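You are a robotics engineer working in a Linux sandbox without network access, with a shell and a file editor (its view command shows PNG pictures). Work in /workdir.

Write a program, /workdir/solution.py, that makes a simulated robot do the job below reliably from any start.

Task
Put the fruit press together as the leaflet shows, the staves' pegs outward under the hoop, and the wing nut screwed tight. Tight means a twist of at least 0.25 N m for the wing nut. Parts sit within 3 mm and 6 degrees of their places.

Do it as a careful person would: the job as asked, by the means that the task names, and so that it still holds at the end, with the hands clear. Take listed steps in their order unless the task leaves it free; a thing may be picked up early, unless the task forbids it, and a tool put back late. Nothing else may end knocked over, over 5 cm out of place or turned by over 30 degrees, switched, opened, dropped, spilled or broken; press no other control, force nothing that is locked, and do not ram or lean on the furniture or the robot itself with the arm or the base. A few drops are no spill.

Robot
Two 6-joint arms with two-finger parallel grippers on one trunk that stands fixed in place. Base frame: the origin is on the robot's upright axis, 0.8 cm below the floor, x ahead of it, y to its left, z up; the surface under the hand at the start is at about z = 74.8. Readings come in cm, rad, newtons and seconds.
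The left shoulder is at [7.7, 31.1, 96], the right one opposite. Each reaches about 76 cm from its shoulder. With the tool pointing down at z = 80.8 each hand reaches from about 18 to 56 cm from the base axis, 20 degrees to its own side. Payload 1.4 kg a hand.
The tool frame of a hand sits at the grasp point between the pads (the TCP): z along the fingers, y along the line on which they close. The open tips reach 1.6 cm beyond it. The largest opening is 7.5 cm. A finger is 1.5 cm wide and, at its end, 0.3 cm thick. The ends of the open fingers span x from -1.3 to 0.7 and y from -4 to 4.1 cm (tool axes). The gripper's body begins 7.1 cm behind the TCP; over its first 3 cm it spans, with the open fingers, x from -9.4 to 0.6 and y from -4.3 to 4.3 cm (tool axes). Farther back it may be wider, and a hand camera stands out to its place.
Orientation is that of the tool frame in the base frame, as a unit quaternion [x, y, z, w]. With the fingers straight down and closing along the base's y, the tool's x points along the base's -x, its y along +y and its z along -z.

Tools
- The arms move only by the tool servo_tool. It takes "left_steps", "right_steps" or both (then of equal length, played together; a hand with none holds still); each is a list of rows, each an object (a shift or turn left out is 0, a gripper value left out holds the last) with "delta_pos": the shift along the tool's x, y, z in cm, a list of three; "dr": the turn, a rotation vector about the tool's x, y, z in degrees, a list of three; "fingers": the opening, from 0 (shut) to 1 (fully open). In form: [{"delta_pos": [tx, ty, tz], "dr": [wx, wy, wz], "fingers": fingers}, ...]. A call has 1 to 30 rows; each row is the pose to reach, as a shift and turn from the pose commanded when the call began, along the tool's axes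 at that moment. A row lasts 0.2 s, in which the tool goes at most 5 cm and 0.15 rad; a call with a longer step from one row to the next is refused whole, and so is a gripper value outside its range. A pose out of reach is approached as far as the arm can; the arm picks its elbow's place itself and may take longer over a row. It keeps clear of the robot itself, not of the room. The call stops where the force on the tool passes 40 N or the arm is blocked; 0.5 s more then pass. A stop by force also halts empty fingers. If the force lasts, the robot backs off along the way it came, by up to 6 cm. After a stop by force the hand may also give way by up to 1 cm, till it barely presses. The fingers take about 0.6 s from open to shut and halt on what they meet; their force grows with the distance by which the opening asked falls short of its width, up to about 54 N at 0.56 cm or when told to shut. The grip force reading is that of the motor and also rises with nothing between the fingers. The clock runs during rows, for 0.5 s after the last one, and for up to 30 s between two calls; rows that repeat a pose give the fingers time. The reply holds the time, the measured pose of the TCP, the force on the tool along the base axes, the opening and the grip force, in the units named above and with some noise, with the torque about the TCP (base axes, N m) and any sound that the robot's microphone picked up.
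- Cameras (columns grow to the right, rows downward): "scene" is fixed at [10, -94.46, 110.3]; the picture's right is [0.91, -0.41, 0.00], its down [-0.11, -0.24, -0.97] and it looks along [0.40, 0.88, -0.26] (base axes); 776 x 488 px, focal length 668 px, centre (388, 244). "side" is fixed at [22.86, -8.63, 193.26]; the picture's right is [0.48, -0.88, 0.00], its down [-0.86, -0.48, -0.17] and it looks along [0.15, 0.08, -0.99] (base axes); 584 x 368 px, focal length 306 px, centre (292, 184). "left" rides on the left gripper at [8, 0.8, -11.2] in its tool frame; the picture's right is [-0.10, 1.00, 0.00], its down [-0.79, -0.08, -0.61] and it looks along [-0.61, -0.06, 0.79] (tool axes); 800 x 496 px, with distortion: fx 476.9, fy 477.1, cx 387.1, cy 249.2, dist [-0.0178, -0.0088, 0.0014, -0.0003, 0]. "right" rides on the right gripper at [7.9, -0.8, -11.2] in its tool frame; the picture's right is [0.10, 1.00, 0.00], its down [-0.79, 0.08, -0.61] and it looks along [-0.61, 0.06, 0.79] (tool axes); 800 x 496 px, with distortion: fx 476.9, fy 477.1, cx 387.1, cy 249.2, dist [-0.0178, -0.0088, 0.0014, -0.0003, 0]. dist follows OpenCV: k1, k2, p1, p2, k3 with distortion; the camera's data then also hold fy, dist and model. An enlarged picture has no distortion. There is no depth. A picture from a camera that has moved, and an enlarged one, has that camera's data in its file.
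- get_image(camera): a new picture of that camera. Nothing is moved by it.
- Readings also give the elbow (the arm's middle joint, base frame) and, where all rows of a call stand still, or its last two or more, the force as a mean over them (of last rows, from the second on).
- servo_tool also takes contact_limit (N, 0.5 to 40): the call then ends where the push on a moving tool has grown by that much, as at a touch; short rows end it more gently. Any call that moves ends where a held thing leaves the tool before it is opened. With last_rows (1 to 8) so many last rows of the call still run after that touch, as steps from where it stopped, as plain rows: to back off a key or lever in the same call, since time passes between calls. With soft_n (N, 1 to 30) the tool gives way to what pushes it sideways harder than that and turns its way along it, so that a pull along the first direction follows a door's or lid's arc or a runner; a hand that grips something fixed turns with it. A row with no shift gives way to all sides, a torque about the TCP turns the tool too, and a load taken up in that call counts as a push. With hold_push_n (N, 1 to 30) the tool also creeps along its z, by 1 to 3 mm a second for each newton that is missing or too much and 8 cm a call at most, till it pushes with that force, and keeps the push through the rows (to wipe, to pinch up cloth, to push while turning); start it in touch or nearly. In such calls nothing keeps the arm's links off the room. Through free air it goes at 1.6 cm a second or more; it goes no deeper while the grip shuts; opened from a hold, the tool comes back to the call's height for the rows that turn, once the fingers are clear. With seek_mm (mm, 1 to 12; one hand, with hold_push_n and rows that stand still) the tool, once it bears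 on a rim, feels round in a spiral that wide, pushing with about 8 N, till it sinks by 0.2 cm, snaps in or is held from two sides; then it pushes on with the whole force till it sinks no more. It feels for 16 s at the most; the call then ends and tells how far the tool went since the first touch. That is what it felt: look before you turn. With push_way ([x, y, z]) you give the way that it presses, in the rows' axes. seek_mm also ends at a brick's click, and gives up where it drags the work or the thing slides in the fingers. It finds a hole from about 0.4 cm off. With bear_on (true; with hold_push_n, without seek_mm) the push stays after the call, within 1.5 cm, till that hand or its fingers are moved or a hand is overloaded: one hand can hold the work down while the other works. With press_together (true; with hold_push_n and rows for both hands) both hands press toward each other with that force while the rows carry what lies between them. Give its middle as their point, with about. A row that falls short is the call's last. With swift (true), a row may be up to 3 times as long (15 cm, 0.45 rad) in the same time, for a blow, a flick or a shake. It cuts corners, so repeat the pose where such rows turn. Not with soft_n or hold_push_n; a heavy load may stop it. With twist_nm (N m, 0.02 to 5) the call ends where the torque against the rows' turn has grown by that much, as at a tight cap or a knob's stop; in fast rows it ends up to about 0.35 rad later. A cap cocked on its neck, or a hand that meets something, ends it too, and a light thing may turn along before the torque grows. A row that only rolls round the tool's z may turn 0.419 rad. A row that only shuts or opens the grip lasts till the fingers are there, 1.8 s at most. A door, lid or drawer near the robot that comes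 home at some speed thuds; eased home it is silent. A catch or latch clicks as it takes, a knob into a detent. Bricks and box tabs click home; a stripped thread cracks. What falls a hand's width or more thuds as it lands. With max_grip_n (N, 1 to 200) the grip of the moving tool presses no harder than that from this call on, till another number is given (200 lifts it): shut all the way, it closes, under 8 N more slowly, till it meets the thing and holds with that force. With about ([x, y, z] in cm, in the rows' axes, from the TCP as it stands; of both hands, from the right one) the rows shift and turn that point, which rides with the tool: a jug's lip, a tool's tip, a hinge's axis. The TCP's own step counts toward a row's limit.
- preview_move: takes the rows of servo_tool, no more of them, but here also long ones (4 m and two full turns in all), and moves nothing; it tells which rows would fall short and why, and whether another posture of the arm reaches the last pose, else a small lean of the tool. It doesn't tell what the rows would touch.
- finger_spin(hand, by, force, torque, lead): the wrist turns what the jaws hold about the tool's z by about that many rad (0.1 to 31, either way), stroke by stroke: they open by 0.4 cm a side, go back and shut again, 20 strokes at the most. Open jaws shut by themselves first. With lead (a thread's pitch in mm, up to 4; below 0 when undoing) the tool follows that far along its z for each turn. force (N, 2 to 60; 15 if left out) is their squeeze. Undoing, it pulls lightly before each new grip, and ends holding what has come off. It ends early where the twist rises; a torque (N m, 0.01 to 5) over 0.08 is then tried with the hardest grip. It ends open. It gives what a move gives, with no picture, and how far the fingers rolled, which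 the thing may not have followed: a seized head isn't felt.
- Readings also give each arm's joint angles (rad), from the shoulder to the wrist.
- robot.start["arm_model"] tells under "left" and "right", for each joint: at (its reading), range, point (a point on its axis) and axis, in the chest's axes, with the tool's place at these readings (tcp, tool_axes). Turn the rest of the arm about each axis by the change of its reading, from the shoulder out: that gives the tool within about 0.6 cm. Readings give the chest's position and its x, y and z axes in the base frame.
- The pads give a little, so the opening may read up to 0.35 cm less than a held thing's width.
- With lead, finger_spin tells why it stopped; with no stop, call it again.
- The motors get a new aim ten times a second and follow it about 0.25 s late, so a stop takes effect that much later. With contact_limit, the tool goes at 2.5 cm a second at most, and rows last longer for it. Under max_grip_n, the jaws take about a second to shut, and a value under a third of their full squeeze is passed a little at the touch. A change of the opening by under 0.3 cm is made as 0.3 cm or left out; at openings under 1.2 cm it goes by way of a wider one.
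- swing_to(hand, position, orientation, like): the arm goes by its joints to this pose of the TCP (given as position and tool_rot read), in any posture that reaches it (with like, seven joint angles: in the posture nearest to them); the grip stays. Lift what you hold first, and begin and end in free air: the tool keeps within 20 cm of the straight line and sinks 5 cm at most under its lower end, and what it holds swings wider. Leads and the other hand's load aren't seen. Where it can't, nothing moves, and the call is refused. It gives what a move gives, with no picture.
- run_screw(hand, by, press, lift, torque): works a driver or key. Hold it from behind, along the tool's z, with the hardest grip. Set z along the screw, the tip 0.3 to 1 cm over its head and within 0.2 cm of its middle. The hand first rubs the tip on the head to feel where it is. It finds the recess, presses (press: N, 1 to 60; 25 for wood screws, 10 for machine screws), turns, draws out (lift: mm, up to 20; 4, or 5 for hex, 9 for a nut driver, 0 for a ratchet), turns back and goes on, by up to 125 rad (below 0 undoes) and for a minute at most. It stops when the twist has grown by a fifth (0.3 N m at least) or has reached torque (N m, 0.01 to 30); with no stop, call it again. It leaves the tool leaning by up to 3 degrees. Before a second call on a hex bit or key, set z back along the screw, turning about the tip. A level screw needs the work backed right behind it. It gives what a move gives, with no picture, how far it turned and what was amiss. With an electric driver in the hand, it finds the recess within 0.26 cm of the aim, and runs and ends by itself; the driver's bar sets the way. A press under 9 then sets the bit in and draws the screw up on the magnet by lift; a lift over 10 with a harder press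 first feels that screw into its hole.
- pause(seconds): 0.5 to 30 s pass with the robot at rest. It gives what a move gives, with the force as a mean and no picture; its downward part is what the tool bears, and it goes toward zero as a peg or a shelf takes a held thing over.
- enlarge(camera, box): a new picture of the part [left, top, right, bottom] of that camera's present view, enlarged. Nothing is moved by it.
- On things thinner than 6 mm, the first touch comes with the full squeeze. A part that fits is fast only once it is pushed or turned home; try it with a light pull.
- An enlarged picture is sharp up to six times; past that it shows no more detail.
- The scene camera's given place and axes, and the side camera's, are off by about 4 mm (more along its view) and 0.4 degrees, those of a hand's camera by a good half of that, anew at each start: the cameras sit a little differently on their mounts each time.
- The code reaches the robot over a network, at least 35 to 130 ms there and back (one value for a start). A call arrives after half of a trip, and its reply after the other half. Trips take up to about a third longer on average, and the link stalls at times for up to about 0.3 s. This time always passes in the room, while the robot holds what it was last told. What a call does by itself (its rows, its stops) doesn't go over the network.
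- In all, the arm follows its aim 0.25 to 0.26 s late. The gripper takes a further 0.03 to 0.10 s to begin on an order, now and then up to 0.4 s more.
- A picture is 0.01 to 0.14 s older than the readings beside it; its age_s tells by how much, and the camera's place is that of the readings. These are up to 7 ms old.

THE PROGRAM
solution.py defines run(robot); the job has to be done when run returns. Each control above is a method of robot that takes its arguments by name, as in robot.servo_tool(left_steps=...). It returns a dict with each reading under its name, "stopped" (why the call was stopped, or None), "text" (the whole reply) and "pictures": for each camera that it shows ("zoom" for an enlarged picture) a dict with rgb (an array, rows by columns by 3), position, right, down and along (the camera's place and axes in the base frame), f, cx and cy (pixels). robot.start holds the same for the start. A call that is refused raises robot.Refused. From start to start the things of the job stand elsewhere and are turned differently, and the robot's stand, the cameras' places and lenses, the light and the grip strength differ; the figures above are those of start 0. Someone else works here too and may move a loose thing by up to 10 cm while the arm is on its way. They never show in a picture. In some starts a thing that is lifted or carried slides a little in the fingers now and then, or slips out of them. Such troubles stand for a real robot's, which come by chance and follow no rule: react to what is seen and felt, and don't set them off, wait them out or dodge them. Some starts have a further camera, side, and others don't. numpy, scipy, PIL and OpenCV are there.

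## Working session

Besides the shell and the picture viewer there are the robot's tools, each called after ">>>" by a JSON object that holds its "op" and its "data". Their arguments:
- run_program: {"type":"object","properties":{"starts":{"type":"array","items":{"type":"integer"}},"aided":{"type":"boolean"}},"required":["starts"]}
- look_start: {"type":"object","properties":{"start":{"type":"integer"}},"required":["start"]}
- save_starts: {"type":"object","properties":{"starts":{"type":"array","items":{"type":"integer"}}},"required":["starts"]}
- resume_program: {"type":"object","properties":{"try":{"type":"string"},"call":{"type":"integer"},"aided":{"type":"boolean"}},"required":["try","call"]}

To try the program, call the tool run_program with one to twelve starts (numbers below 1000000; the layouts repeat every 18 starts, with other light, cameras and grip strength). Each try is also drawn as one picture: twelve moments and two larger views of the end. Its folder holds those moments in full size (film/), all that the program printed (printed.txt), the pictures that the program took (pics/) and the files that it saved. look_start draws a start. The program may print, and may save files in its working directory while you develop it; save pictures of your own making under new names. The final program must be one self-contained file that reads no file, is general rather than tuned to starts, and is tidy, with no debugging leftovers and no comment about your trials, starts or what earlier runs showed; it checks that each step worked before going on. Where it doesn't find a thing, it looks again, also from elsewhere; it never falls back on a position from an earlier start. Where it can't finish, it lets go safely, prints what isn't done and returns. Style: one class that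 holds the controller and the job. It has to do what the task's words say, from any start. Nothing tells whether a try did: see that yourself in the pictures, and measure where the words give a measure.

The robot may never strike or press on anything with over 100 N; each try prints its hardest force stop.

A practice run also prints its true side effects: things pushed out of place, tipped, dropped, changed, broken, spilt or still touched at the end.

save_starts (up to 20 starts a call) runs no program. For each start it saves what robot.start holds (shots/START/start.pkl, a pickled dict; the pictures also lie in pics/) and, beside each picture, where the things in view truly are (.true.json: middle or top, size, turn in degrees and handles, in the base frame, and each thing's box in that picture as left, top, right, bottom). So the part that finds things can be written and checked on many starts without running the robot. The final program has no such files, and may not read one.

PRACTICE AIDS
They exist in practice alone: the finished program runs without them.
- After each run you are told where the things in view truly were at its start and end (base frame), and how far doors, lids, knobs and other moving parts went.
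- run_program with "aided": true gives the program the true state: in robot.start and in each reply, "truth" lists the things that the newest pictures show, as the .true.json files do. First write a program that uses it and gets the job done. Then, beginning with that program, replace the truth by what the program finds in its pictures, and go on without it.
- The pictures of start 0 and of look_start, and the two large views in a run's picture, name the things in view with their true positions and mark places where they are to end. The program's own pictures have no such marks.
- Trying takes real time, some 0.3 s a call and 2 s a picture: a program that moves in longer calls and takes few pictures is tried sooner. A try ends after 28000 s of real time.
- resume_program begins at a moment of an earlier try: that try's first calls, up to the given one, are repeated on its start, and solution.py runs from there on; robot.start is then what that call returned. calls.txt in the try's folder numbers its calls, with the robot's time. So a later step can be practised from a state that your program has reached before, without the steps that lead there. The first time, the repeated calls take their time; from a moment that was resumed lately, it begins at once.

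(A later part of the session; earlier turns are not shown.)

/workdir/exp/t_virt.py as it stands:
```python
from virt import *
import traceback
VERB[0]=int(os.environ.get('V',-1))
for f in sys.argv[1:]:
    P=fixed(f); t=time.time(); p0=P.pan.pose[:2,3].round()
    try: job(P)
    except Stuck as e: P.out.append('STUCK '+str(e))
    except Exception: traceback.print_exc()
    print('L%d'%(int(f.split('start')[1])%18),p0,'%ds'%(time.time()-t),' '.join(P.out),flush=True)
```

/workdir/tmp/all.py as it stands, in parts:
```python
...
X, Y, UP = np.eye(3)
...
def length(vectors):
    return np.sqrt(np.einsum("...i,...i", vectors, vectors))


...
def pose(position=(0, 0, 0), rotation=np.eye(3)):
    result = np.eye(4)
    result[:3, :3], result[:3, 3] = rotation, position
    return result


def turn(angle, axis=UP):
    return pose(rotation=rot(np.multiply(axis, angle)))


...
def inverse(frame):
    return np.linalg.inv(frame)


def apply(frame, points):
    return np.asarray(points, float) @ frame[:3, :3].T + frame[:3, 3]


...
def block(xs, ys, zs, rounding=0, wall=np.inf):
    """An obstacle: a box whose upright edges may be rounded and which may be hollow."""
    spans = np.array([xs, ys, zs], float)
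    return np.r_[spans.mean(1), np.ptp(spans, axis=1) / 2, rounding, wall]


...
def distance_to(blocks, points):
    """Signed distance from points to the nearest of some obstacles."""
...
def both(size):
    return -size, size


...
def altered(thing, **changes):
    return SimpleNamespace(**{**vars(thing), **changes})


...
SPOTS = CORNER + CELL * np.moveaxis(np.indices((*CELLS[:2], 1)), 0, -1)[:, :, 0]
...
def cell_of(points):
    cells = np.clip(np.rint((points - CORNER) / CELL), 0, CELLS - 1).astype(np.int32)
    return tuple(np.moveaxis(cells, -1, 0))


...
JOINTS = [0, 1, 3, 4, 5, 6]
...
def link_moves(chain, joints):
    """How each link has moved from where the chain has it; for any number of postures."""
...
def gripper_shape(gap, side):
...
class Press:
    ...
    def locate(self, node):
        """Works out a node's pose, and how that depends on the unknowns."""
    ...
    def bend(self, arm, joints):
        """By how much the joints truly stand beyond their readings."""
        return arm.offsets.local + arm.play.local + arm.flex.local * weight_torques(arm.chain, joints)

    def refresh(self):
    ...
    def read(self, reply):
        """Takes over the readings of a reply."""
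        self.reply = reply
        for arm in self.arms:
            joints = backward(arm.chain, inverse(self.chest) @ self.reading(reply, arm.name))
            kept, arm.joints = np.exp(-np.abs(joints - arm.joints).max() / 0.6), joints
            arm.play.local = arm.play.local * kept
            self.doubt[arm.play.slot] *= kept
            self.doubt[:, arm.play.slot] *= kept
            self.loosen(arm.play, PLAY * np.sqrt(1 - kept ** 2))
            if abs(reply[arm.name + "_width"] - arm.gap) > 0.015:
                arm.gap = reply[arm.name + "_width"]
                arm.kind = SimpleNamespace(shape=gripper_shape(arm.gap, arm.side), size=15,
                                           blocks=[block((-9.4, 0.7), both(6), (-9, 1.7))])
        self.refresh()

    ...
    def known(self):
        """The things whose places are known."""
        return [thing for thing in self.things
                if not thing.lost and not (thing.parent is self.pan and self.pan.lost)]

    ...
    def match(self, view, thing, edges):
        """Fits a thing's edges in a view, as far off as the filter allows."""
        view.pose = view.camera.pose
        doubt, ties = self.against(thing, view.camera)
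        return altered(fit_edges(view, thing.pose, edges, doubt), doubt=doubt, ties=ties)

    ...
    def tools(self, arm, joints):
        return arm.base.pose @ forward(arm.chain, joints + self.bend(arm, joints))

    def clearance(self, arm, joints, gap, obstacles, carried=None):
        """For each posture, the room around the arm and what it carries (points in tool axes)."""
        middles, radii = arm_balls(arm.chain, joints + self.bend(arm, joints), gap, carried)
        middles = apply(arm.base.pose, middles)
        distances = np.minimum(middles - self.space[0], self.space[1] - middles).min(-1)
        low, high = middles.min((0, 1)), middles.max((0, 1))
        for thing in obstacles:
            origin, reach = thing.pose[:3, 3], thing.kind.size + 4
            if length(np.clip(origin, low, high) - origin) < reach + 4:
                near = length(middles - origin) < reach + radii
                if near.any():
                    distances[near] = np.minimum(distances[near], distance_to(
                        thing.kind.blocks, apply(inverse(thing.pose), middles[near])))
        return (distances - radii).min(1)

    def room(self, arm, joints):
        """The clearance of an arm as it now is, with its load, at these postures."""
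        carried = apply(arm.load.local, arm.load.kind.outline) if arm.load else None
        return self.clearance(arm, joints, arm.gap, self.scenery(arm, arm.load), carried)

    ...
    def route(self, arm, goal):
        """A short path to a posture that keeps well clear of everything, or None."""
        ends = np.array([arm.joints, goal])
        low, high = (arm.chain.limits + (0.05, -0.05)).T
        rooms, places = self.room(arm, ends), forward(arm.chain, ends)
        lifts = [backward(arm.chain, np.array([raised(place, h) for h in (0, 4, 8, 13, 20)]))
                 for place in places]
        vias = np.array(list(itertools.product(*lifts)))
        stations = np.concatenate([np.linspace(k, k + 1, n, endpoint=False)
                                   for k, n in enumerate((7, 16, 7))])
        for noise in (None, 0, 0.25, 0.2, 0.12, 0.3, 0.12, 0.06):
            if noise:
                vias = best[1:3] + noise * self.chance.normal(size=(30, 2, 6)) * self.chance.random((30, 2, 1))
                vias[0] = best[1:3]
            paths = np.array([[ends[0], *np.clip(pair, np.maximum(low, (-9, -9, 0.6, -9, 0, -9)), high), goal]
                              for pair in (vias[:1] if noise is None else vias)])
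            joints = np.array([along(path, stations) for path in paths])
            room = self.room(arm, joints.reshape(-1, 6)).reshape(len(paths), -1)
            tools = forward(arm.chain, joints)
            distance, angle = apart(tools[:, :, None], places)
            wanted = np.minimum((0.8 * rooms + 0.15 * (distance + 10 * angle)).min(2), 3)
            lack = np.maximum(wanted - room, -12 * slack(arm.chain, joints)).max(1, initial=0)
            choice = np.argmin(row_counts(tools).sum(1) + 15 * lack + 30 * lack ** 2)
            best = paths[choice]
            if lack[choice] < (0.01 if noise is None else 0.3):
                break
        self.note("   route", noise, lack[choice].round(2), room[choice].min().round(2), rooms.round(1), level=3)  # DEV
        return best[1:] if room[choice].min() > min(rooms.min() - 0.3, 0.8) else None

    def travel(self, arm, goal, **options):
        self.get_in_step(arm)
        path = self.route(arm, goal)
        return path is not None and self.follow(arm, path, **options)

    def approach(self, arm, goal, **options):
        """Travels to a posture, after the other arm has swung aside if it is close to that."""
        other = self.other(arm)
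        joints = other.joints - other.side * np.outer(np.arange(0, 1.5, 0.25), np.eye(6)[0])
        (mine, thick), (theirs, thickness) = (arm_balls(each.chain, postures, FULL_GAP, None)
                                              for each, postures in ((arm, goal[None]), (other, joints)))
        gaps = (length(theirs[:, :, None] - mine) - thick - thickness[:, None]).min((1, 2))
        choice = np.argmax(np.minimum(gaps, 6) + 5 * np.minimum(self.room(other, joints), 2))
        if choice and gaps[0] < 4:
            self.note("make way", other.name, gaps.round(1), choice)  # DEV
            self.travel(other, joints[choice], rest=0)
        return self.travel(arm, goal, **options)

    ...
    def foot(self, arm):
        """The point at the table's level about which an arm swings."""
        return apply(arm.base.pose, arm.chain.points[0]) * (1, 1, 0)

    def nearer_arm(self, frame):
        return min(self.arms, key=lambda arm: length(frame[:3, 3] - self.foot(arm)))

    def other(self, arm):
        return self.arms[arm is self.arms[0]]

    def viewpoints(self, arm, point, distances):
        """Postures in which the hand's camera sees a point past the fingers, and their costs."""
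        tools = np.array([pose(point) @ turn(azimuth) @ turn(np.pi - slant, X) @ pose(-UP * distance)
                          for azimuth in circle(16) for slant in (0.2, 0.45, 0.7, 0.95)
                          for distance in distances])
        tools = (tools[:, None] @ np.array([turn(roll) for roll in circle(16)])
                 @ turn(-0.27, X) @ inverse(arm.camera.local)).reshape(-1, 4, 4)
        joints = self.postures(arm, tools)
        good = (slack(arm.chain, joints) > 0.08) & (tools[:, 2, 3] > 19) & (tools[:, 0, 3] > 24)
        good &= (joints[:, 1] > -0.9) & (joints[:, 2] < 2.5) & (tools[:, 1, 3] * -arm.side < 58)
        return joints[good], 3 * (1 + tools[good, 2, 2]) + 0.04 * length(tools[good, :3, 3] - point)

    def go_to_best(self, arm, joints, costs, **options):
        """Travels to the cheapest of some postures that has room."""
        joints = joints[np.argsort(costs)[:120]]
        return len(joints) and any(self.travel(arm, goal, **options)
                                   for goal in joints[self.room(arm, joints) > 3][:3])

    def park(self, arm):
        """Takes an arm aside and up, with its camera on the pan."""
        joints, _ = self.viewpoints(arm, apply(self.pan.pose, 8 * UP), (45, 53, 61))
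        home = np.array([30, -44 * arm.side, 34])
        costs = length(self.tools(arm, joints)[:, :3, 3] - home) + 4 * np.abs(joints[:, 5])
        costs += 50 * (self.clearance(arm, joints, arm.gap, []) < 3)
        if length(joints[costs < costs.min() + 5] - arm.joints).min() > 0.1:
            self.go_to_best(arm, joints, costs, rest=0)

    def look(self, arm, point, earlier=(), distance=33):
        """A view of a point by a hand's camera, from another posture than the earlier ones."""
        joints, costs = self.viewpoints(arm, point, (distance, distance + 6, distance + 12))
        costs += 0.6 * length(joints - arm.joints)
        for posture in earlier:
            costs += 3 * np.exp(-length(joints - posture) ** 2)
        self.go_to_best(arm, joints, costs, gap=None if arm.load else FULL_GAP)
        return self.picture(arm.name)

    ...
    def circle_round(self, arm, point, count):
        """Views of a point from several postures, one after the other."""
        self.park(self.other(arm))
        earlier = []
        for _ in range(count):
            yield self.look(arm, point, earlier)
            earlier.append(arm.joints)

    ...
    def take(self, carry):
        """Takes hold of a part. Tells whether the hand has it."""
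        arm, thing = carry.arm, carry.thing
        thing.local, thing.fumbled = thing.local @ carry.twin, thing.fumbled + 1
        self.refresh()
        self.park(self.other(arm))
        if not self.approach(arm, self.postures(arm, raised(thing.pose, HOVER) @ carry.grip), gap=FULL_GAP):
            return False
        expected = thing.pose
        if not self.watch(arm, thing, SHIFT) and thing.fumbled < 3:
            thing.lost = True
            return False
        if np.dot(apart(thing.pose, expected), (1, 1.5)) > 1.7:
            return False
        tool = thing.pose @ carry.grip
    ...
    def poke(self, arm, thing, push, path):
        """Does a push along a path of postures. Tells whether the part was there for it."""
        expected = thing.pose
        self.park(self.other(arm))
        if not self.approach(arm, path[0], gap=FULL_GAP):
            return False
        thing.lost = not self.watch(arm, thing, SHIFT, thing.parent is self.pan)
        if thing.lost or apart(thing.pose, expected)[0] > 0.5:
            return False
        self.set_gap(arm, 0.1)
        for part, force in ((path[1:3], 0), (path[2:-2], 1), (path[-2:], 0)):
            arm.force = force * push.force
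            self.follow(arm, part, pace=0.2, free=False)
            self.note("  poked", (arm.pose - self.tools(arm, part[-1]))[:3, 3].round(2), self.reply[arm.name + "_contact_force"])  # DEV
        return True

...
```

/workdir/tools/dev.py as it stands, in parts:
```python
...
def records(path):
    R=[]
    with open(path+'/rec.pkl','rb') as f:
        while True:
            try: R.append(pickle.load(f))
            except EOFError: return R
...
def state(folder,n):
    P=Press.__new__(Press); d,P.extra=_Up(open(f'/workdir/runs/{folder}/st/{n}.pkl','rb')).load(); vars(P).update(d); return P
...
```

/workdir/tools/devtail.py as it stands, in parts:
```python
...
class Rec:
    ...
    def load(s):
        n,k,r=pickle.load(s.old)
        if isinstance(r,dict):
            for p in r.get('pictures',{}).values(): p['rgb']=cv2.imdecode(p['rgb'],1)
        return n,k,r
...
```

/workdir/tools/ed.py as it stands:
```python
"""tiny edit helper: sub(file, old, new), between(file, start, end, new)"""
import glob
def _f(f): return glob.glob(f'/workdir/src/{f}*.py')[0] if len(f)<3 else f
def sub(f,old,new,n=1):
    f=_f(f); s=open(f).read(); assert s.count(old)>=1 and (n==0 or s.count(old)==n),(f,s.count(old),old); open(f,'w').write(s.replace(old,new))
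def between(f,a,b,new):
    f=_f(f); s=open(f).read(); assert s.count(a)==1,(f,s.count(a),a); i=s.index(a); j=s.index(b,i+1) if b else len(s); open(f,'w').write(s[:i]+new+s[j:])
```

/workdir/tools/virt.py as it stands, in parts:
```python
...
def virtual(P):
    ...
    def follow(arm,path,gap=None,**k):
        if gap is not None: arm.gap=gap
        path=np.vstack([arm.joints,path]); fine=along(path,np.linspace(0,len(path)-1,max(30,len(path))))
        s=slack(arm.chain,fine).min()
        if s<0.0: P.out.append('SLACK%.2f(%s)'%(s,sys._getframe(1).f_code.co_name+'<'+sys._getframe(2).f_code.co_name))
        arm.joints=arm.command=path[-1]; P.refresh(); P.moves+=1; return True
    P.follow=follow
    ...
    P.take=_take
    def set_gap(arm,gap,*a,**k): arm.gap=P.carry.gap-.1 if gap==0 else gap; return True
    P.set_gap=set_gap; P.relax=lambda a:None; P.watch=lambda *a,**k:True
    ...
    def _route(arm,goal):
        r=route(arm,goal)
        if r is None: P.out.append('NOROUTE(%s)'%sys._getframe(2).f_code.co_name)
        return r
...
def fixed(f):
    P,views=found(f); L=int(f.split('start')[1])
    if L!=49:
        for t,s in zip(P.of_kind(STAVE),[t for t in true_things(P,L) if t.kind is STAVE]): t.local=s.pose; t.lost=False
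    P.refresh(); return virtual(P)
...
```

```bash
cd /workdir && cat > tmp/e1.py <<'E'
from ed import *
between('g','    def approach(self','    def set_gap','''    def approach(self, arm, goal, **options):
        """Travels to a posture, after the other arm has got out of the way."""
        self.park(self.other(arm), self.bodies(arm, goal))
        return self.travel(arm, goal, **options)

''')
between('g','    def park(self','    def look(self','''    def park(self, arm, keep_off=()):
        """Takes an arm aside and up, with its camera on the pan unless it has to swing farther out."""
        joints, _ = self.viewpoints(arm, apply(self.pan.pose, 8 * UP), (45, 53, 61, 69), (0.5, 0.75, 0.95, 1.1))
        home = np.array([30, -44 * arm.side, 34])
        costs = length(self.tools(arm, joints)[:, :3, 3] - home) + 4 * np.abs(joints[:, 5])
        joints, costs = np.vstack([joints, joints - 0.5 * np.eye(6)[0]]), np.r_[costs, costs + 30]
        costs += 25 * np.maximum(4 - self.clearance(arm, joints, arm.gap, keep_off), 0)
        if length(joints[costs < costs.min() + 5] - arm.joints).min() > 0.1:
            self.go_to_best(arm, joints, costs, rest=0)

''')
sub('g','def viewpoints(self, arm, point, distances):','def viewpoints(self, arm, point, distances, slants=(0.2, 0.45, 0.7, 0.95)):')
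sub('g','''for slant in (0.2, 0.45, 0.7, 0.95)
                          for distance in distances])''','''for slant in slants for distance in distances])''')
sub('g','''    def clearance(self''','''    def bodies(self, arm, joints):
        """An arm's hand and links as they stand in a posture."""
        moves = arm.base.pose @ link_moves(arm.chain, joints + self.bend(arm, joints))
        links = [altered(link, pose=moves[link.link] @ link.local) for link in arm.links]
        return [altered(arm, pose=moves[5] @ arm.chain.tool), *links]

    def clearance(self''')
sub('g','''        return best[1:] if room[choice].min() > min(rooms.min() - 0.3, 0.8) else None''','''        return best[1:] if room[choice].min() > min(rooms[0], max(rooms[1], -0.5), 1.1) - 0.3 else None''')
sub('j','''        self.park(self.other(arm))
        if not self.approach(arm, self.postures''','''        if not self.approach(arm, self.postures''')
sub('j','''        self.park(self.other(arm))
        if not self.approach(arm, path[0]''','''        if not self.approach(arm, path[0]''')
E
./py tmp/e1.py; cat > tmp/t1.py <<'E'
from virt import *
P=fixed('022_start38')
for y in (-16,-10,-4,3,10,16):
  for x in (34,44,54):
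    P.pan.local[:2,3]=x,y; P.refresh(); s=''
    for a in P.arms:
        t=time.time(); P.park(a); s+=' %s %s %s %.2f'%(a.name[0],a.pose[:3,3].round(),a.joints.round(1),time.time()-t)
    print(x,y,s)
print(P.out)
E
./py tmp/t1.py
```

```text
34 -16  l [33. 25. 32.] [-0.1 -0.1  1.7  1.5  0.8 -1.9] 0.03 r [ 26. -28.  36.] [ 0.3 -0.6  1.9  1.4  1.6 -1.8] 0.03
44 -16  l [30. 22. 32.] [-0.  -0.1  1.7  1.4  0.8 -0.8] 0.04 r [ 28. -34.  29.] [-0.5 -0.1  1.8  1.4  1.  -0.8] 0.03
54 -16  l [34. 28. 36.] [-0.2 -0.2  1.6  1.3  0.9 -1.4] 0.04 r [ 33. -38.  34.] [-0.5 -0.   1.5  1.4  1.1 -1.1] 0.04
34 -10  l [32. 26. 24.] [-0.6  0.4  2.3  1.4  0.3  1.3] 0.04 r [ 26. -27.  33.] [ 0.1 -0.5  1.8  1.4  1.3 -1.2] 0.03
44 -10  l [27. 27. 32.] [-0.2 -0.5  2.   1.3  0.9 -1.5] 0.04 r [ 27. -31.  25.] [-0.8  0.2  2.1  1.4  0.6 -0. ] 0.03
54 -10  l [27. 22. 31.] [-0.3 -0.2  2.1  1.2  0.6  0. ] 0.04 r [ 31. -35.  29.] [-0.6 -0.   1.8  1.3  0.8 -0.9] 0.04
34 -4  l [27. 21. 25.] [-0.3  0.2  2.1  1.4  0.5  0. ] 0.03 r [ 26. -27.  29.] [-0.2 -0.2  1.8  1.4  1.  -0.9] 0.03
44 -4  l [31. 27. 28.] [-0.6  0.2  2.2  1.4  0.3  0.9] 0.04 r [ 30. -35.  29.] [-0.6 -0.3  1.9  1.4  0.8 -1.9] 0.04
54 -4  l [27. 27. 32.] [-0.4 -0.2  1.9  1.4  0.7 -0.5] 0.04 r [ 31. -31.  26.] [-0.6  0.3  1.9  1.4  0.5 -0.3] 0.04
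34 3  l [26. 25. 29.] [-0.1 -0.2  1.9  1.4  1.  -0.9] 0.03 r [ 27. -23.  25.] [-0.4  0.2  2.1  1.4  0.6 -0. ] 0.03
44 3  l [30. 34. 29.] [-0.5 -0.3  2.   1.3  0.8 -1.8] 0.04 r [ 31. -28.  29.] [-0.2 -0.2  1.9  1.3  0.9 -1.2] 0.04
54 3  l [34. 28. 31.] [-0.5  0.2  1.7  1.4  0.6  0.1] 0.04 r [ 35. -36.  28.] [-0.8  0.2  2.2  1.4  0.3  1.6] 0.04
34 10  l [26. 27. 33.] [ 0.1 -0.4  1.8  1.4  1.3 -1.3] 0.03 r [ 34. -24.  29.] [-0.   0.1  1.6  1.4  0.9 -1.5] 0.04
44 10  l [29. 30. 27.] [-0.5  0.1  1.9  1.4  0.8 -0.3] 0.04 r [ 27. -28.  32.] [-0.2 -0.5  2.   1.3  0.9 -1.5] 0.04
54 10  l [30. 34. 29.] [-0.4 -0.3  1.9  1.2  0.9 -1.1] 0.04 r [ 36. -30.  27.] [-0.6  0.3  2.3  1.2  0.1  1.4] 0.04
34 16  l [26. 28. 36.] [ 0.3 -0.6  1.9  1.4  1.6 -1.9] 0.03 r [ 33. -25.  32.] [-0.1 -0.1  1.7  1.4  0.8 -1.8] 0.04
44 16  l [28. 34. 29.] [-0.5 -0.1  1.8  1.4  1.  -0.8] 0.03 r [ 30. -23.  32.] [-0.1 -0.1  1.7  1.4  0.8 -0.8] 0.04
54 16  l [33. 37. 34.] [-0.4 -0.   1.5  1.4  1.1 -1.1] 0.04 r [ 35. -28.  36.] [-0.2 -0.2  1.6  1.3  0.9 -1.4] 0.04
[]
```

```bash
cd /workdir && cat >> tools/virt.py <<'E'

def pool():
    f='/workdir/tmp/pool.pkl'
    if not os.path.exists(f):
        D={}
        for p in sorted(glob.glob('/workdir/tmp/fd_*.pkl')):
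            P=fixed(p.split('fd_')[1][:-4]); o=origin(P)
            for t in P.known():
                gap=min(distance_to(u.kind.blocks,apply(inverse(u.pose)@t.pose,t.kind.outline)).min() for u in P.known() if u is not t)
                D.setdefault(t.kind.name,[]).append((*(t.pose[:2,3]-o),gap,P.table[cell_of(t.pose[:3,3])[:2]]))
        pickle.dump(D,open(f,'wb'))
    return pickle.load(open(f,'rb'))
def origin(P): return np.array([SPOTS[P.table[:,cell_of(P.middle)[1]]>0,0,0].min(),P.pan.pose[1,3]])
def scrambled(seed):
    F=sorted(glob.glob('/workdir/tmp/fd_*.pkl')); P=fixed(F[seed%len(F)].split('fd_')[1][:-4]); D=pool(); r=np.random.default_rng(seed); o=origin(P)
    parts=[t for t in P.things if t.kind.mass]
    for t in parts: t.lost=True
    P.pan.local=P.pan.local@turn(r.choice([0,1,2,3])*np.pi/2+r.uniform(-.3,.3)); P.refresh()
    for t in parts:
        for k in range(3000):
            d=D[t.kind.name]; xy=o+d[r.integers(len(d))][:2]+r.uniform(-3,3,2)*(1+k/500)
            t.local=pose((*xy,0))@turn(r.uniform(0,7))@t.kind.rests[0]; P.locate(t)
            gap=min(distance_to(u.kind.blocks,apply(inverse(u.pose)@t.pose,t.kind.outline)).min() for u in P.known())
            if gap>np.percentile([x[2] for x in d],10) and P.table[cell_of(t.pose[:3,3])[:2]]>min(x[3] for x in d) and length(t.pose[:3,3]-P.foot(P.nearer_arm(t.pose)))<69: break
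        t.lost=False
    return P
E
python3 - <<'E'
s=open('/workdir/tools/virt.py').read()
s=s.replace("        arm.joints=arm.command=path[-1]; P.refresh(); P.moves+=1","""        o=P.other(arm); c=P.clearance(arm,fine,arm.gap,[o]+o.links).min()
        if c<1.5: P.out.append('OTHER%.1f(%s)'%(c,sys._getframe(1).f_code.co_name+'<'+sys._getframe(2).f_code.co_name))
        arm.joints=arm.command=path[-1]; P.refresh(); P.moves+=1""")
open('/workdir/tools/virt.py','w').write(s)
s=open('/workdir/exp/t_virt.py').read()
s=s.replace("P=fixed(f);","P=scrambled(int(f)) if f.isdigit() else fixed(f);").replace("print('L%d'%(int(f.split('start')[1])%18)","print('S'+f if f.isdigit() else 'L%d'%(int(f.split('start')[1])%18)")
open('/workdir/exp/t_virt.py','w').write(s)
E
cat > tmp/t1.py <<'E'
from virt import *
for k,v in pool().items(): v=np.array(v); print(k,len(v),v.min(0).round(1),np.percentile(v,10,axis=0).round(1),v.max(0).round(1))
E
./py tmp/t1.py
cat > virt_rand <<'E'
#!/bin/bash
./py exp/t_virt.py $(seq $1 2 $2) > tmp/o1.txt 2>&1 & ./py exp/t_virt.py $(seq $(($1+1)) 2 $2) > tmp/o2.txt 2>&1; wait
cat tmp/o1.txt tmp/o2.txt | python3 -c "
import sys,re,itertools
for l in sys.stdin:
    w=l.split(); n=sum(bool(re.fullmatch(r'[LR][a-z]{2}-?\d+(/.*)?',x)) for x in w)
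    o=[x if x!='NUDGED' else 'N'+next((y[1:3] for y in w[i:] if re.match('[LR][a-z]{2}',y)),'') for i,x in enumerate(w) if not re.fullmatch(r'[LR][a-z]{2}-?\d+(/.*)?',x)]
    print(n,' '.join(k+('*%d'%c if (c:=len(list(g)))>1 else '') for k,g in itertools.groupby(o))[:230], l[l.index('STUCK'):].strip() if 'STUCK' in l else '')
"
E
chmod +x virt_rand; time timeout 560 ./virt_rand 0 31
```

```text
pan 16 [12.   0.   1.1 11.8] [15.1  0.   2.4 15.6] [28.3  0.   8.5 28.4]
rack 16 [ 8.6 24.  -0.2  2.2] [ 9.7 25.6 -0.1  2.3] [13.9 35.9  2.  13.2]
leaflet 16 [42.3 -8.9  3.3 23.4] [44.8 -7.6  3.9 25.1] [51.8 14.6 12.7 50.4]
drilled block 16 [ 13.9 -46.2   2.9  12.1] [ 16.5 -42.9   3.6  14.9] [ 46.3 -14.6   8.1  37.2]
hoop 16 [27.2 26.7  0.6 19.1] [28.6 27.4  3.9 21.4] [42.8 41.2  9.3 36.5]
disc 16 [  5.  -46.9   2.7   5.7] [ 18.3 -41.5   3.6  18.3] [ 47.3 -15.4  15.9  42.6]
wing nut 16 [  7.  -47.4   1.4   8.4] [ 20.8 -36.6   3.   18.8] [ 49.2 -12.9  10.   37.9]
half plate 32 [  5.8 -47.4   1.1   4.8] [  7.1 -42.4   3.6   6.6] [44.8 -2.9 12.6 33.8]
beech block 32 [  6.4 -52.5   2.9   7.2] [ 12.9 -42.5   3.2  12.1] [48.6 -1.9 11.9 43.8]
stave 128 [ -0.3  -8.8  -0.6 -13.7] [2.2 6.  0.5 0.6] [50.6 55.9 11.2 43.2]
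27 S0 [54. -8.] 28s pan@43,-16 OTHER0.8(poke<nudge)*3 Nho OTHER0.5(take<_take) OTHER0.5(fetch<deliver) OTHER0.4(take<_take) OTHER0.4(fetch<deliver) OTHER0.6(take<_take) OTHER0.6(fetch<deliver) 
15 S2 [34. -4.] 19s OTHER0.1(travel<approach) OTHER-0.4(bring<put_down) OTHER0.0(bring<put_down) OTHER0.4(bring<_release) OTHER-0.4(release<_release) OTHER0.1(travel<<genexpr>) STUCK no hand can get the stave to its place STUCK no hand can get the stave to its place
26 S4 [45. -1.] 27s pan@40,-13 OTHER0.0(travel<approach) OTHER0.0(take<_take) OTHER0.0(fetch<deliver) OTHER0.0(travel<approach) OTHER0.5(take<_take) OTHER0.5(fetch<deliver) OTHER1.5(bring<insert) OTHER1.4(bring<press_home) OTHER1.4(r 
23 S6 [49. 5.] 23s pan@36,-9 OTHER0.2(travel<approach) OTHER-0.4(take<_take) OTHER-0.4(fetch<deliver) OTHER0.2(travel<approach) NOROUTE(approach) Rst!FAIL OTHER1.5(travel<approach) OTHER1.5(bring<insert) NOROUTE(approach) Rst!FAIL OT 
21 S8 [47. 1.] 20s pan@36,-1 OTHER-0.6(travel<approach) OTHER-1.1(take<_take) OTHER-1.1(fetch<deliver) OTHER0.0(travel<approach) OTHER0.6(take<_take) OTHER0.6(fetch<deliver) OTHER0.5(take<_take) OTHER0.5(fetch<deliver) OTHER0.9(take< 
23 S10 [47. -7.] 25s pan@36,-2 OTHER1.4(take<_take) OTHER1.4(fetch<deliver) OTHER0.6(take<_take) OTHER0.6(fetch<deliver) OTHER0.8(take<_take) OTHER0.8(fetch<deliver) OTHER0.9(take<_take) OTHER0.9(fetch<deliver) 
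23 S12 [40. 5.] 24s OTHER0.1(travel<approach) OTHER0.6(take<_take) OTHER0.6(fetch<deliver) OTHER0.5(take<_take) OTHER0.5(fetch<deliver) OTHER0.6(take<_take) OTHER0.6(fetch<deliver) 
27 S14 [51. -6.] 37s OTHER0.8(take<_take) OTHER0.8(fetch<deliver) OTHER0.5(bring<put_down) OTHER0.5(bring<_release) OTHER0.8(release<_release) pan@41,-14 OTHER1.5(poke<nudge)*3 Ndr OTHER1.4(take<_take) OTHER1.4(fetch<deliver) OTHER0. 
27 S16 [54. -8.] 24s pan@43,-12 OTHER0.4(take<_take) OTHER0.4(fetch<deliver) OTHER1.2(bring<put_down) OTHER0.1(bring<put_down) OTHER0.1(bring<_release) OTHER0.4(release<_release) OTHER0.5(take<_take) OTHER0.5(fetch<deliver) OTHER0.4( 
15 S18 [34. -4.] 19s OTHER-0.8(travel<approach) OTHER-1.8(take<_take) OTHER-1.8(fetch<deliver) OTHER-0.1(travel<approach) NOROUTE(approach) Rst!FAIL NOROUTE(approach) Rst!FAIL STUCK no hand can get the stave to its place STUCK no hand can get the stave to its place
29 S20 [45. -1.] 32s pan@40,-11 OTHER0.7(poke<nudge)*3 Nho OTHER0.6(take<_take) OTHER0.6(fetch<deliver) OTHER0.4(take<_take) OTHER0.4(fetch<deliver) OTHER0.5(take<_take) OTHER0.5(fetch<deliver) 
28 S22 [49. 5.] 34s pan@36,-9 OTHER0.6(take<_take) OTHER0.6(fetch<deliver) OTHER1.4(bring<put_down) OTHER0.3(bring<put_down) OTHER0.3(bring<_release) OTHER0.6(release<_release) OTHER-1.5(travel<approach) OTHER-1.5(take<_take) OTHER-1 
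25 S24 [47. 1.] 29s pan@36,-1 OTHER-0.0(travel<approach) OTHER-0.6(take<_take) OTHER-0.6(fetch<deliver) OTHER0.7(travel<approach) OTHER0.6(take<_take) OTHER0.6(fetch<deliver) OTHER0.8(take<_take) OTHER0.8(fetch<deliver) OTHER0.8(take 
25 S26 [47. -7.] 30s pan@36,-2 OTHER0.1(travel<approach) OTHER1.4(take<_take) OTHER1.4(fetch<deliver) OTHER1.4(travel<approach) OTHER1.3(travel<approach) OTHER1.3(bring<put_down) OTHER1.3(release<_release) OTHER1.3(travel<<genexpr>)  
23 S28 [40. 5.] 20s OTHER0.6(take<_take) OTHER0.6(fetch<deliver) OTHER0.5(take<_take) OTHER0.5(fetch<deliver) Nwi OTHER0.5(take<_take) OTHER0.5(fetch<deliver) 
26 S30 [51. -6.] 31s pan@41,-14 OTHER0.8(poke<nudge)*3 Nho OTHER0.6(take<_take) OTHER0.6(fetch<deliver) OTHER0.4(take<_take) OTHER0.4(fetch<deliver) OTHER0.6(take<_take) OTHER0.6(fetch<deliver) 
23 S1 [35. 0.] 25s pan@32,-4 OTHER0.4(travel<approach) OTHER0.7(take<_take) OTHER1.2(fetch<deliver) OTHER1.2(travel<approach) OTHER0.6(take<_take) OTHER0.6(fetch<deliver) OTHER0.5(take<_take) OTHER0.5(fetch<deliver) OTHER0.9(take<_ta 
23 S3 [41. -5.] 25s pan@34,-5 OTHER0.2(travel<approach) OTHER0.2(bring<insert) OTHER0.5(settle<insert) OTHER0.4(bring<insert) OTHER0.3(bring<press_home) OTHER0.3(bring<_release) OTHER0.3(release<_release) OTHER1.1(travel<approach) NO 
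21 S5 [ 45. -11.] 24s pan@40,-10 OTHER1.4(travel<approach) OTHER1.4(bring<insert) OTHER0.6(take<_take) OTHER0.6(fetch<deliver) OTHER0.5(take<_take) OTHER0.5(fetch<deliver) OTHER0.9(take<_take) OTHER0.9(fetch<deliver) 
28 S7 [49. -8.] 36s pan@38,-3 OTHER1.3(poke<nudge)*3 Ndr OTHER1.4(take<_take) OTHER1.4(fetch<deliver) NOROUTE(approach)*4 OTHER-0.7(travel<approach) OTHER-0.6(bring<put_down) OTHER-0.6(release<_release) OTHER-0.6(travel<<genexpr>) OT 
24 S9 [50. -8.] 23s pan@35,-5 OTHER1.4(take<_take) OTHER1.4(fetch<deliver) OTHER0.6(take<_take) OTHER0.6(fetch<deliver) OTHER0.8(take<_take) OTHER0.8(fetch<deliver) OTHER0.7(take<_take) OTHER0.7(fetch<deliver) 
24 S11 [48. 4.] 18s pan@35,3 OTHER-0.5(travel<approach) OTHER-0.5(bring<put_down) OTHER-0.5(release<_release) OTHER-0.5(travel<<genexpr>) OTHER0.6(take<_take) OTHER0.6(fetch<deliver) OTHER0.4(take<_take) OTHER0.4(fetch<deliver) OTHER 
25 S13 [55. -2.] 30s pan@38,-5 OTHER1.4(travel<approach) OTHER1.4(take<_take)*2 OTHER1.4(fetch<deliver) OTHER-0.3(travel<approach) OTHER-0.3(take<_take) OTHER-0.3(fetch<deliver) OTHER-0.3(travel<approach) OTHER-0.2(travel<approach) O 
26 S15 [50. 16.] 22s pan@37,11 OTHER0.4(travel<approach) OTHER0.4(take<_take) OTHER0.4(fetch<deliver) OTHER0.4(travel<approach) OTHER1.4(take<_take) OTHER1.4(fetch<deliver) OTHER0.6(take<_take) OTHER0.6(fetch<deliver) OTHER0.5(take<_ 
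23 S17 [35. 0.] 21s pan@32,-4 Ndr NOROUTE(approach)*5 OTHER-2.4(travel<approach) OTHER-2.4(bring<insert) OTHER0.1(settle<insert) OTHER0.2(bring<insert) OTHER1.3(bring<press_home) OTHER-2.0(release<_release) OTHER-2.0(travel<approach) 
24 S19 [41. -5.] 29s pan@32,-5 OTHER-1.1(travel<approach) OTHER0.4(travel<approach) OTHER1.3(take<_take) OTHER1.3(fetch<deliver) NOROUTE(approach)*4 OTHER1.3(travel<approach) NOROUTE(approach)*11 OTHER-2.3(travel<approach) OTHER-2.3( 
25 S21 [ 45. -11.] 31s pan@42,-10 OTHER0.8(poke<nudge)*3 Nho OTHER0.5(take<_take) OTHER0.5(fetch<deliver) OTHER0.5(take<_take) OTHER0.5(fetch<deliver) OTHER0.6(take<_take) OTHER0.6(fetch<deliver) 
22 S23 [49. -8.] 25s pan@40,-8 OTHER1.5(poke<nudge)*3 Ndr OTHER1.4(take<_take) OTHER1.4(fetch<deliver) OTHER1.1(travel<approach) OTHER1.1(bring<insert) OTHER0.6(take<_take) OTHER0.6(fetch<deliver) OTHER0.8(take<_take) OTHER0.8(fetch< 
24 S25 [50. -8.] 27s pan@35,-3 OTHER0.6(take<_take) OTHER0.6(fetch<deliver) OTHER0.4(take<_take) OTHER0.4(fetch<deliver) OTHER0.9(take<_take) OTHER0.9(fetch<deliver) 
23 S27 [48. 4.] 23s SLACK-0.00(drag<draw_pan_near) pan@35,3 SLACK-0.00(travel<<genexpr>) OTHER0.5(take<_take) OTHER0.5(fetch<deliver) OTHER0.5(take<_take) OTHER0.5(fetch<deliver) OTHER0.4(take<_take) OTHER0.4(fetch<deliver) 
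26 S29 [55. -2.] 30s pan@38,-1 OTHER0.4(take<_take) OTHER0.4(fetch<deliver) OTHER1.2(bring<put_down) OTHER0.1(bring<put_down) OTHER0.1(bring<_release) OTHER0.4(release<_release) OTHER0.6(take<_take) OTHER0.6(fetch<deliver) OTHER1.4(b 
24 S31 [50. 16.] 22s pan@37,11 OTHER1.4(travel<approach) OTHER1.4(take<_take) OTHER1.4(fetch<deliver) OTHER1.4(travel<approach) OTHER0.6(take<_take) OTHER0.6(fetch<deliver) OTHER0.8(take<_take) OTHER0.8(fetch<deliver) OTHER0.5(take<_ 
real	7m17.765s
user	14m16.332s
sys	0m0.603s
```

```bash
cd /workdir && python3 - <<'E'
s=open('/workdir/tools/virt.py').read()
s=s.replace("o=P.other(arm); c=P.clearance(arm,fine,arm.gap,[o]+o.links).min()","o=P.other(arm); sp=P.space; P.space=sp+[[-99],[99]]; c=P.clearance(arm,fine,arm.gap,[o]+o.links).min(); P.space=sp\n        if c<1.5: P.note('CLOSE',c,arm.name,P.tools(arm,path[-1])[:3,3].round(),path[-1].round(1),o.pose[:3,3].round(),o.joints.round(1),level=0)")
s=s.replace("if r is None: P.out","if r is None: o=P.other(arm); P.note('NOROUTE',arm.name,P.room(arm,np.array([arm.joints,goal])),P.tools(arm,goal)[:3,3].round(),goal.round(1),o.pose[:3,3].round(),o.joints.round(1),level=0); P.out")
open('/workdir/tools/virt.py','w').write(s)
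E
(V=1 ./py exp/t_virt.py 2 18 > tmp/o1.txt 2>&1 &  V=0 ./py exp/t_virt.py 17 19 > tmp/o2.txt 2>&1; wait); grep -v "in hand\|try\|down\|LEFT" tmp/o1.txt | grep -v "half\|beech\|drilled"| cut -c1-220; uniq tmp/o2.txt | cut -c1-200
```

```text
pan [34. -4.] shift [0. 0. 0.] 25.0 [25.]
plan stave 6.3 [('r', [23.0, 3.0], 0, 1.0), ('r', [38.0, -0.0], 0, 1.0)]
plan stave 6.7 [('r', [23.0, 14.0], 10, 1.0), ('r', [40.0, -4.0], 10, 1.0)]
plan stave 7.9 [('l', [34.0, 48.0], 20, 1.0), ('l', [33.0, -10.0], 20, 1.0)]
plan stave 8.6 [('l', [47.0, 11.0], 10, 1.0), ('l', [29.0, -8.0], 10, 1.0)]
plan stave 11.1 [('l', [38.0, 41.0], 10, 1.0), ('l', [28.0, -4.0], 10, 1.0)]
plan stave 14.3 [('l', [52.0, 10.0], 20, 3.8), ('l', [26.0, -18.0], 20, 3.8), ('r', [26.0, -18.0], 10, 1.0), ('r', [34.0, 2.0], 10, 1.0)]
plan stave 6.3 [('r', [26.0, -18.0], 10, 1.0), ('r', [34.0, 2.0], 10, 1.0)]
plan stave 12.5 [('l', [56.0, 9.0], 30, 1.0), ('l', [26.0, -18.0], 30, 1.0), ('r', [26.0, -18.0], 10, 1.0), ('r', [38.0, -8.0], 10, 1.0)]
CLOSE 0.06324077896994051 left [ 26. -17.  13.] [ 1.1  0.7  1.3  0.6  1.3 -0.4] [ 25. -29.  25.] [-0.4 -0.2  2.1  1.4  0.8 -1.3]
CLOSE -0.42630173196721177 left [ 26. -17.  10.] [ 1.1  0.8  1.4  0.5  1.3 -0.4] [ 25. -29.  25.] [-0.4 -0.2  2.1  1.4  0.8 -1.3]
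CLOSE 0.005127129388212914 left [ 26. -17.   9.] [ 1.1  0.8  1.4  0.5  1.3 -0.4] [ 25. -29.  25.] [-0.4 -0.2  2.1  1.4  0.8 -1.3]
CLOSE 0.39342840516908506 left [ 26. -17.   9.] [ 1.1  0.8  1.4  0.5  1.3 -0.4] [ 25. -29.  25.] [-0.4 -0.2  2.1  1.4  0.8 -1.3]
CLOSE -0.4231106512665499 left [ 26. -17.  13.] [ 1.1  0.7  1.3  0.6  1.3 -0.4] [ 25. -29.  25.] [-0.4 -0.2  2.1  1.4  0.8 -1.3]
plan stave 6.1 [('r', [26.0, -18.0], 10, 1.0), ('r', [38.0, -8.0], 10, 1.0)]
CLOSE 0.07739105942191182 left [26. 21. 25.] [-0.3  0.2  2.1  1.4  0.5  0. ] [ 25. -29.  25.] [-0.4 -0.2  2.1  1.4  0.8 -1.3]
pan [34. -4.] shift [0. 0. 0.] 25.0 [25.]
plan stave 6.0 [('r', [22.0, 6.0], 0, 1.0), ('r', [37.0, 1.0], 0, 1.0)]
plan stave 6.9 [('l', [26.0, 43.0], 10, 1.0), ('l', [39.0, -3.0], 10, 1.0)]
plan stave 6.9 [('r', [23.0, 13.0], 10, 1.0), ('r', [33.0, 2.0], 10, 1.0)]
CLOSE -0.8406301667363028 right [23. 13. 14.] [1.2 0.8 1.1 1.  1.6 0.6] [33. 23. 24.] [-0.4  0.4  2.2  1.4  0.4  1.1]
CLOSE -1.8326787293417153 right [23. 13.  9.] [1.2 0.8 1.2 0.9 1.6 0.6] [33. 23. 24.] [-0.4  0.4  2.2  1.4  0.4  1.1]
CLOSE -1.8326787293417153 right [23. 13. 14.] [1.2 0.8 1.1 1.  1.6 0.6] [33. 23. 24.] [-0.4  0.4  2.2  1.4  0.4  1.1]
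CLOSE -0.11437887298580374 right [32.  4. 16.] [0.9 0.6 1.3 1.  1.7 0.7] [33. 23. 24.] [-0.4  0.4  2.2  1.4  0.4  1.1]
plan stave 7.7 [('l', [36.0, 43.0], 10, 1.0), ('l', [30.0, -9.0], 10, 1.0)]
plan stave 9.2 [('r', [21.0, 24.0], 30, 1.0), ('r', [39.0, -7.0], 30, 1.0)]
NOROUTE right [ 5.925 -1.15 ] [21. 23. 13.] [ 1.3  0.8  1.1  0.6  1.5 -0.1] [31. 21. 38.] [ 0.2 -0.3  1.6  1.5  1.2 -1.9]
plan stave 9.4 [('l', [52.0, 9.0], 30, 1.0), ('l', [35.0, -10.0], 30, 1.0)]
plan stave 10.3 [('r', [21.0, 24.0], 30, 1.0), ('r', [39.0, -7.0], 30, 1.0)]
NOROUTE right [ 5.925 -1.15 ] [21. 23. 13.] [ 1.3  0.8  1.1  0.6  1.5 -0.1] [31. 21. 38.] [ 0.2 -0.3  1.6  1.5  1.2 -1.9]
plan stave 11.2 [('l', [21.0, 24.0], 10, 1.0), ('l', [28.0, -5.0], 10, 1.0)]
plan stave 13.1 [('l', [58.0, 14.0], 40, 1.0), ('l', [34.0, -22.0], 40, 1.0), ('r', [34.0, -22.0], 10, 1.0), ('r', [39.0, -7.0], 10, 1.0)]
plan stave 5.6 [('r', [34.0, -22.0], 10, 1.0), ('r', [39.0, -7.0], 10, 1.0)]
S18 [34. -4.] 22s Rha4 Rha13 Rha9 Rbe6 Rbe9 Rbe5 Rdr4 Rst6 Lst6 OTHER-0.8(travel<approach) OTHER-1.8(take<_take) Rst6 OTHER-1.8(fetch<deliver) OTHER-0.1(travel<approach) Lst7 NOROUTE(approach) Rst!FAIL Lst9 NOROUTE(appro
pan [35.  0.] shift [-2. -4.  0.] 29.0 [51.]
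drag [('r', [35.0, 0.0], 50, 1.2), ('r', [33.0, -4.0], 50, 1.2)]
pan [33. -4.] shift [0. 0. 0.] 21.0 [21.]
nudge drilled block [-2.  -1.3  0.   0.   0.   1.3] [-0.06  1.14  0.95  0.76  1.52 -1.78]
NOROUTE left [ 3.11  -2.426] [24. -6. 16.] [ 1.1  0.6  1.4  1.   1.5 -0.2] [ 24. -22.  33.] [ 0.5 -0.4  1.8  1.4  1.4 -1. ]
PUT ASIDE stave
NOROUTE left [ 4.921 -2.423] [24. -6. 16.] [ 1.1  0.6  1.4  1.   1.5 -0.2] [ 24. -22.  33.] [ 0.5 -0.4  1.8  1.4  1.4 -1. ]
CLOSE -2.422516757174622 left [24. -6. 16.] [ 1.1  0.6  1.4  1.   1.5 -0.2] [ 24. -22.  33.] [ 0.5 -0.4  1.8  1.4  1.4 -1. ]
CLOSE -2.422516757174622 left [27. -6. 14.] [ 1.   0.6  1.4  1.   1.5 -0.3] [ 24. -22.  33.] [ 0.5 -0.4  1.8  1.4  1.4 -1. ]
CLOSE 0.052245837498373415 left [27. -6. 14.] [ 1.   0.6  1.4  1.   1.5 -0.3] [ 24. -22.  33.] [ 0.5 -0.4  1.8  1.4  1.4 -1. ]
CLOSE 0.23543771241849276 left [27. -6. 13.] [ 1.   0.6  1.4  0.9  1.5 -0.3] [ 24. -22.  33.] [ 0.5 -0.4  1.8  1.4  1.4 -1. ]
CLOSE 1.3315136674460097 left [27. -6. 12.] [ 1.   0.6  1.4  0.9  1.5 -0.3] [ 24. -22.  33.] [ 0.5 -0.4  1.8  1.4  1.4 -1. ]
CLOSE -2.049340578227075 left [27. -6. 17.] [ 1.   0.6  1.3  1.1  1.5 -0.3] [ 24. -22.  33.] [ 0.5 -0.4  1.8  1.4  1.4 -1. ]
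CLOSE -2.0499200314085257 left [28. 50. 14.] [-0.8  0.2  2.   0.9  1.7  1. ] [ 24. -22.  33.] [ 0.5 -0.4  1.8  1.4  1.4 -1. ]
CLOSE 0.26754851165407656 left [25. -0. 16.] [ 1.1  0.5  1.5  1.1  1.5 -1. ] [ 24. -22.  33.] [ 0.5 -0.4  1.8  1.4  1.4 -1. ]
CLOSE 0.26754851165407656 left [28. -1. 14.] [ 1.   0.6  1.5  1.1  1.5 -1. ] [ 24. -22.  33.] [ 0.5 -0.4  1.8  1.4  1.4 -1. ]
CLOSE -0.38856717464249124 left [28. -1. 17.] [ 1.   0.5  1.4  1.2  1.5 -1. ] [ 24. -22.  33.] [ 0.5 -0.4  1.8  1.4  1.4 -1. ]
CLOSE -0.3889475173938015 left [49. 37.  6.] [-0.2  0.8  1.4  0.9  1.2 -1.3] [ 24. -22.  33.] [ 0.5 -0.4  1.8  1.4  1.4 -1. ]
S17 [35.  0.] 22s Rpa4 pan@32,-4 Rha4 Rha11 Rha8 Rbe6 Rbe10 Rbe5 NUDGED Rdr5 Lst6 Lst7 Lst7 Lst9 Lst5 Lst6 NOROUTE(approach) NOROUTE(approach) NOROUTE(approach) NOROUTE(approach) Lst6 NOROUTE(approach
pan [41. -5.] shift [-8.  0.  0.] 32.0 [85.]
drag [('r', [41.0, -5.0], 50, 1.2), ('r', [33.0, -5.0], 50, 1.2)]
pan [32. -5.] shift [0. 0. 0.] 22.0 [22.]
CLOSE -1.1340601707950957 left [24. 16. 14.] [ 0.6 -0.1  2.3  0.9  1.8  1.5] [ 30. -25.  33.] [ 0.1 -0.4  1.8  1.4  1.2 -1.9]
NOROUTE left [ 1.264 -2.261] [24. -7. 16.] [ 1.1  0.6  1.4  1.   1.6 -0.1] [ 30. -25.  33.] [ 0.1 -0.4  1.8  1.4  1.2 -1.9]
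PUT ASIDE stave
NOROUTE left [ 3.634 -2.262] [24. -7. 16.] [ 1.1  0.6  1.4  1.   1.6 -0.1] [ 30. -25.  33.] [ 0.1 -0.4  1.8  1.4  1.2 -1.9]
PUT ASIDE stave
NOROUTE left [ 4.924 -2.261] [24. -7. 16.] [ 1.1  0.6  1.4  1.   1.6 -0.1] [ 30. -25.  33.] [ 0.1 -0.4  1.8  1.4  1.2 -1.9]
PUT ASIDE stave
NOROUTE left [ 1.806 -2.262] [24. -7. 16.] [ 1.1  0.6  1.4  1.   1.6 -0.1] [ 30. -25.  33.] [ 0.1 -0.4  1.8  1.4  1.2 -1.9]
CLOSE -2.261520372851846 left [24. -7. 16.] [ 1.1  0.6  1.4  1.   1.6 -0.1] [ 30. -25.  33.] [ 0.1 -0.4  1.8  1.4  1.2 -1.9]
CLOSE -2.261520372851846 left [26. -7. 14.] [ 1.1  0.6  1.4  1.   1.6 -0.1] [ 30. -25.  33.] [ 0.1 -0.4  1.8  1.4  1.2 -1.9]
CLOSE 0.14467550310463784 left [26. -7. 14.] [ 1.1  0.6  1.4  1.   1.6 -0.1] [ 30. -25.  33.] [ 0.1 -0.4  1.8  1.4  1.2 -1.9]
CLOSE 0.31633491018481186 left [26. -7. 13.] [ 1.1  0.6  1.4  0.9  1.6 -0.1] [ 30. -25.  33.] [ 0.1 -0.4  1.8  1.4  1.2 -1.9]
CLOSE 1.4321166029550425 left [26. -7. 12.] [ 1.1  0.6  1.4  0.9  1.6 -0.1] [ 30. -25.  33.] [ 0.1 -0.4  1.8  1.4  1.2 -1.9]
CLOSE -1.9530780701301453 left [26. -7. 17.] [ 1.1  0.6  1.3  1.1  1.6 -0.1] [ 30. -25.  33.] [ 0.1 -0.4  1.8  1.4  1.2 -1.9]
CLOSE -1.9530780701301453 left [46. 34. 14.] [-0.1  0.5  1.5  0.9  1.6 -0.1] [ 30. -25.  33.] [ 0.1 -0.4  1.8  1.4  1.2 -1.9]
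S19 [41. -5.] 32s Rpa4 pan@32,-5 Rha4 Rha9 Rbe5 Rbe6 Rdr5 Rst6 Lst7 Lst7 OTHER-1.1(travel<approach) Lst7 Lst9 NOROUTE(approach) NOROUTE(approach) NOROUTE(approach) NOROUTE(approach) Lst9 NOROUTE(appro
```

```bash
cd /workdir && cat > tmp/t1.py <<'E'
from virt import *
P=fixed('019_start4')
P.pan.local[:2,3]=32,-5; P.refresh()
l,r=P.arms; P.park(r); print(r.joints,r.pose[:3,3])
goal=np.array([1.1,.6,1.4,1,1.6,-.1]); B=P.bodies(l,goal)
for d in (0,.25,.5,.75,1,1.25):
    q=r.joints-d*np.eye(6)[0]
    print(d,P.tools(r,q)[:3,3],P.clearance(r,q[None],7.5,B),P.clearance(l,goal[None],7.5,P.bodies(r,q)),P.room(r,q[None]),[P.clearance(l,goal[None],7.5,[b]).round(1)[0] for b in P.bodies(r,q)])
print(r.chain.limits)
E
./py tmp/t1.py
```

```text
[ 0.062 -0.373  1.828  1.424  1.153 -1.942] [ 29.636 -24.922  32.752]
0 [ 29.636 -24.922  32.752] [7.23] [0.476] [5.745] [np.float64(0.5), np.float64(12.5), np.float64(12.5), np.float64(12.5), np.float64(12.5), np.float64(12.5), np.float64(12.5), np.float64(12.5), np.float64(12.5), np.float64(12.5)]
0.25 [ 30.076 -31.24   32.785] [17.337] [5.012] [5.747] [np.float64(5.0), np.float64(12.5), np.float64(12.5), np.float64(12.5), np.float64(12.5), np.float64(12.5), np.float64(12.5), np.float64(12.5), np.float64(12.5), np.float64(12.5)]
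0.5 [ 28.938 -37.472  32.794] [17.336] [12.47] [5.746] [np.float64(12.5), np.float64(12.5), np.float64(12.5), np.float64(12.5), np.float64(12.5), np.float64(12.5), np.float64(12.5), np.float64(12.5), np.float64(12.5), np.float64(12.5)]
0.75 [ 26.295 -43.228  32.777] [16.45] [12.47] [5.744] [np.float64(12.5), np.float64(12.5), np.float64(12.5), np.float64(12.5), np.float64(12.5), np.float64(12.5), np.float64(12.5), np.float64(12.5), np.float64(12.5), np.float64(12.5)]
1 [ 22.31  -48.151  32.737] [13.376] [12.47] [5.74] [np.float64(12.5), np.float64(12.5), np.float64(12.5), np.float64(12.5), np.float64(12.5), np.float64(12.5), np.float64(12.5), np.float64(12.5), np.float64(12.5), np.float64(12.5)]
1.25 [ 17.23  -51.935  32.675] [11.983] [12.47] [5.734] [np.float64(12.5), np.float64(12.5), np.float64(12.5), np.float64(12.5), np.float64(12.5), np.float64(12.5), np.float64(12.5), np.float64(12.5), np.float64(12.5), np.float64(12.5)]
[[-2.583  3.019]
 [-1.536  2.059]
 [ 0.035  3.054]
 [-1.536  1.536]
 [ 0.035  3.107]
 [-2.059  2.059]]
```

```bash
cd /workdir && cat > tmp/e1.py <<'E'
from ed import *
sub('f','''                arm.kind = SimpleNamespace(shape=gripper_shape(arm.gap, arm.side), size=15,
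                                           blocks=[block((-9.4, 0.7), both(6), (-9, 1.7))])''','''                arm.kind = SimpleNamespace(shape=gripper_shape(arm.gap, arm.side), size=15,
                                           blocks=HAND_BLOCKS)''')
sub('e','''TRUNK = ''','''HAND_BLOCKS = [block((-9.4, 0.7), both(6.2), (-9, -4.6)), block((-5.4, 0.7), both(5.5), (-4.6, -1)),
               block((-2.8, 0.7), both(4.4), (-1, 1.7))]
TRUNK = ''')
E
./py tmp/e1.py; cat > tmp/t1.py <<'E'
from virt import *
P=state('028_start92',292)
l,r=P.arms; P.space=P.space+[[-99],[99]]
for a in P.arms: a.kind.blocks=HAND_BLOCKS
R=records('runs/028_start92')
for n,k,x in R:
    if isinstance(x,dict) and 'meet the other arm' in x['text']:
        ql,qr=(np.array(x[h+'_joint angles'])[JOINTS] for h in('left','right'))
        print(P.clearance(r,qr[None],7.5,P.bodies(l,ql)),P.clearance(l,ql[None],7.5,P.bodies(r,qr)))
E
./py tmp/t1.py
```

```text
[-1.753] [-0.547]
[-1.757] [-0.449]
[-1.719] [-0.485]
[-2.608] [-2.276]
[-1.904] [-2.057]
[-1.913] [-2.073]
[-0.326] [-0.549]
```

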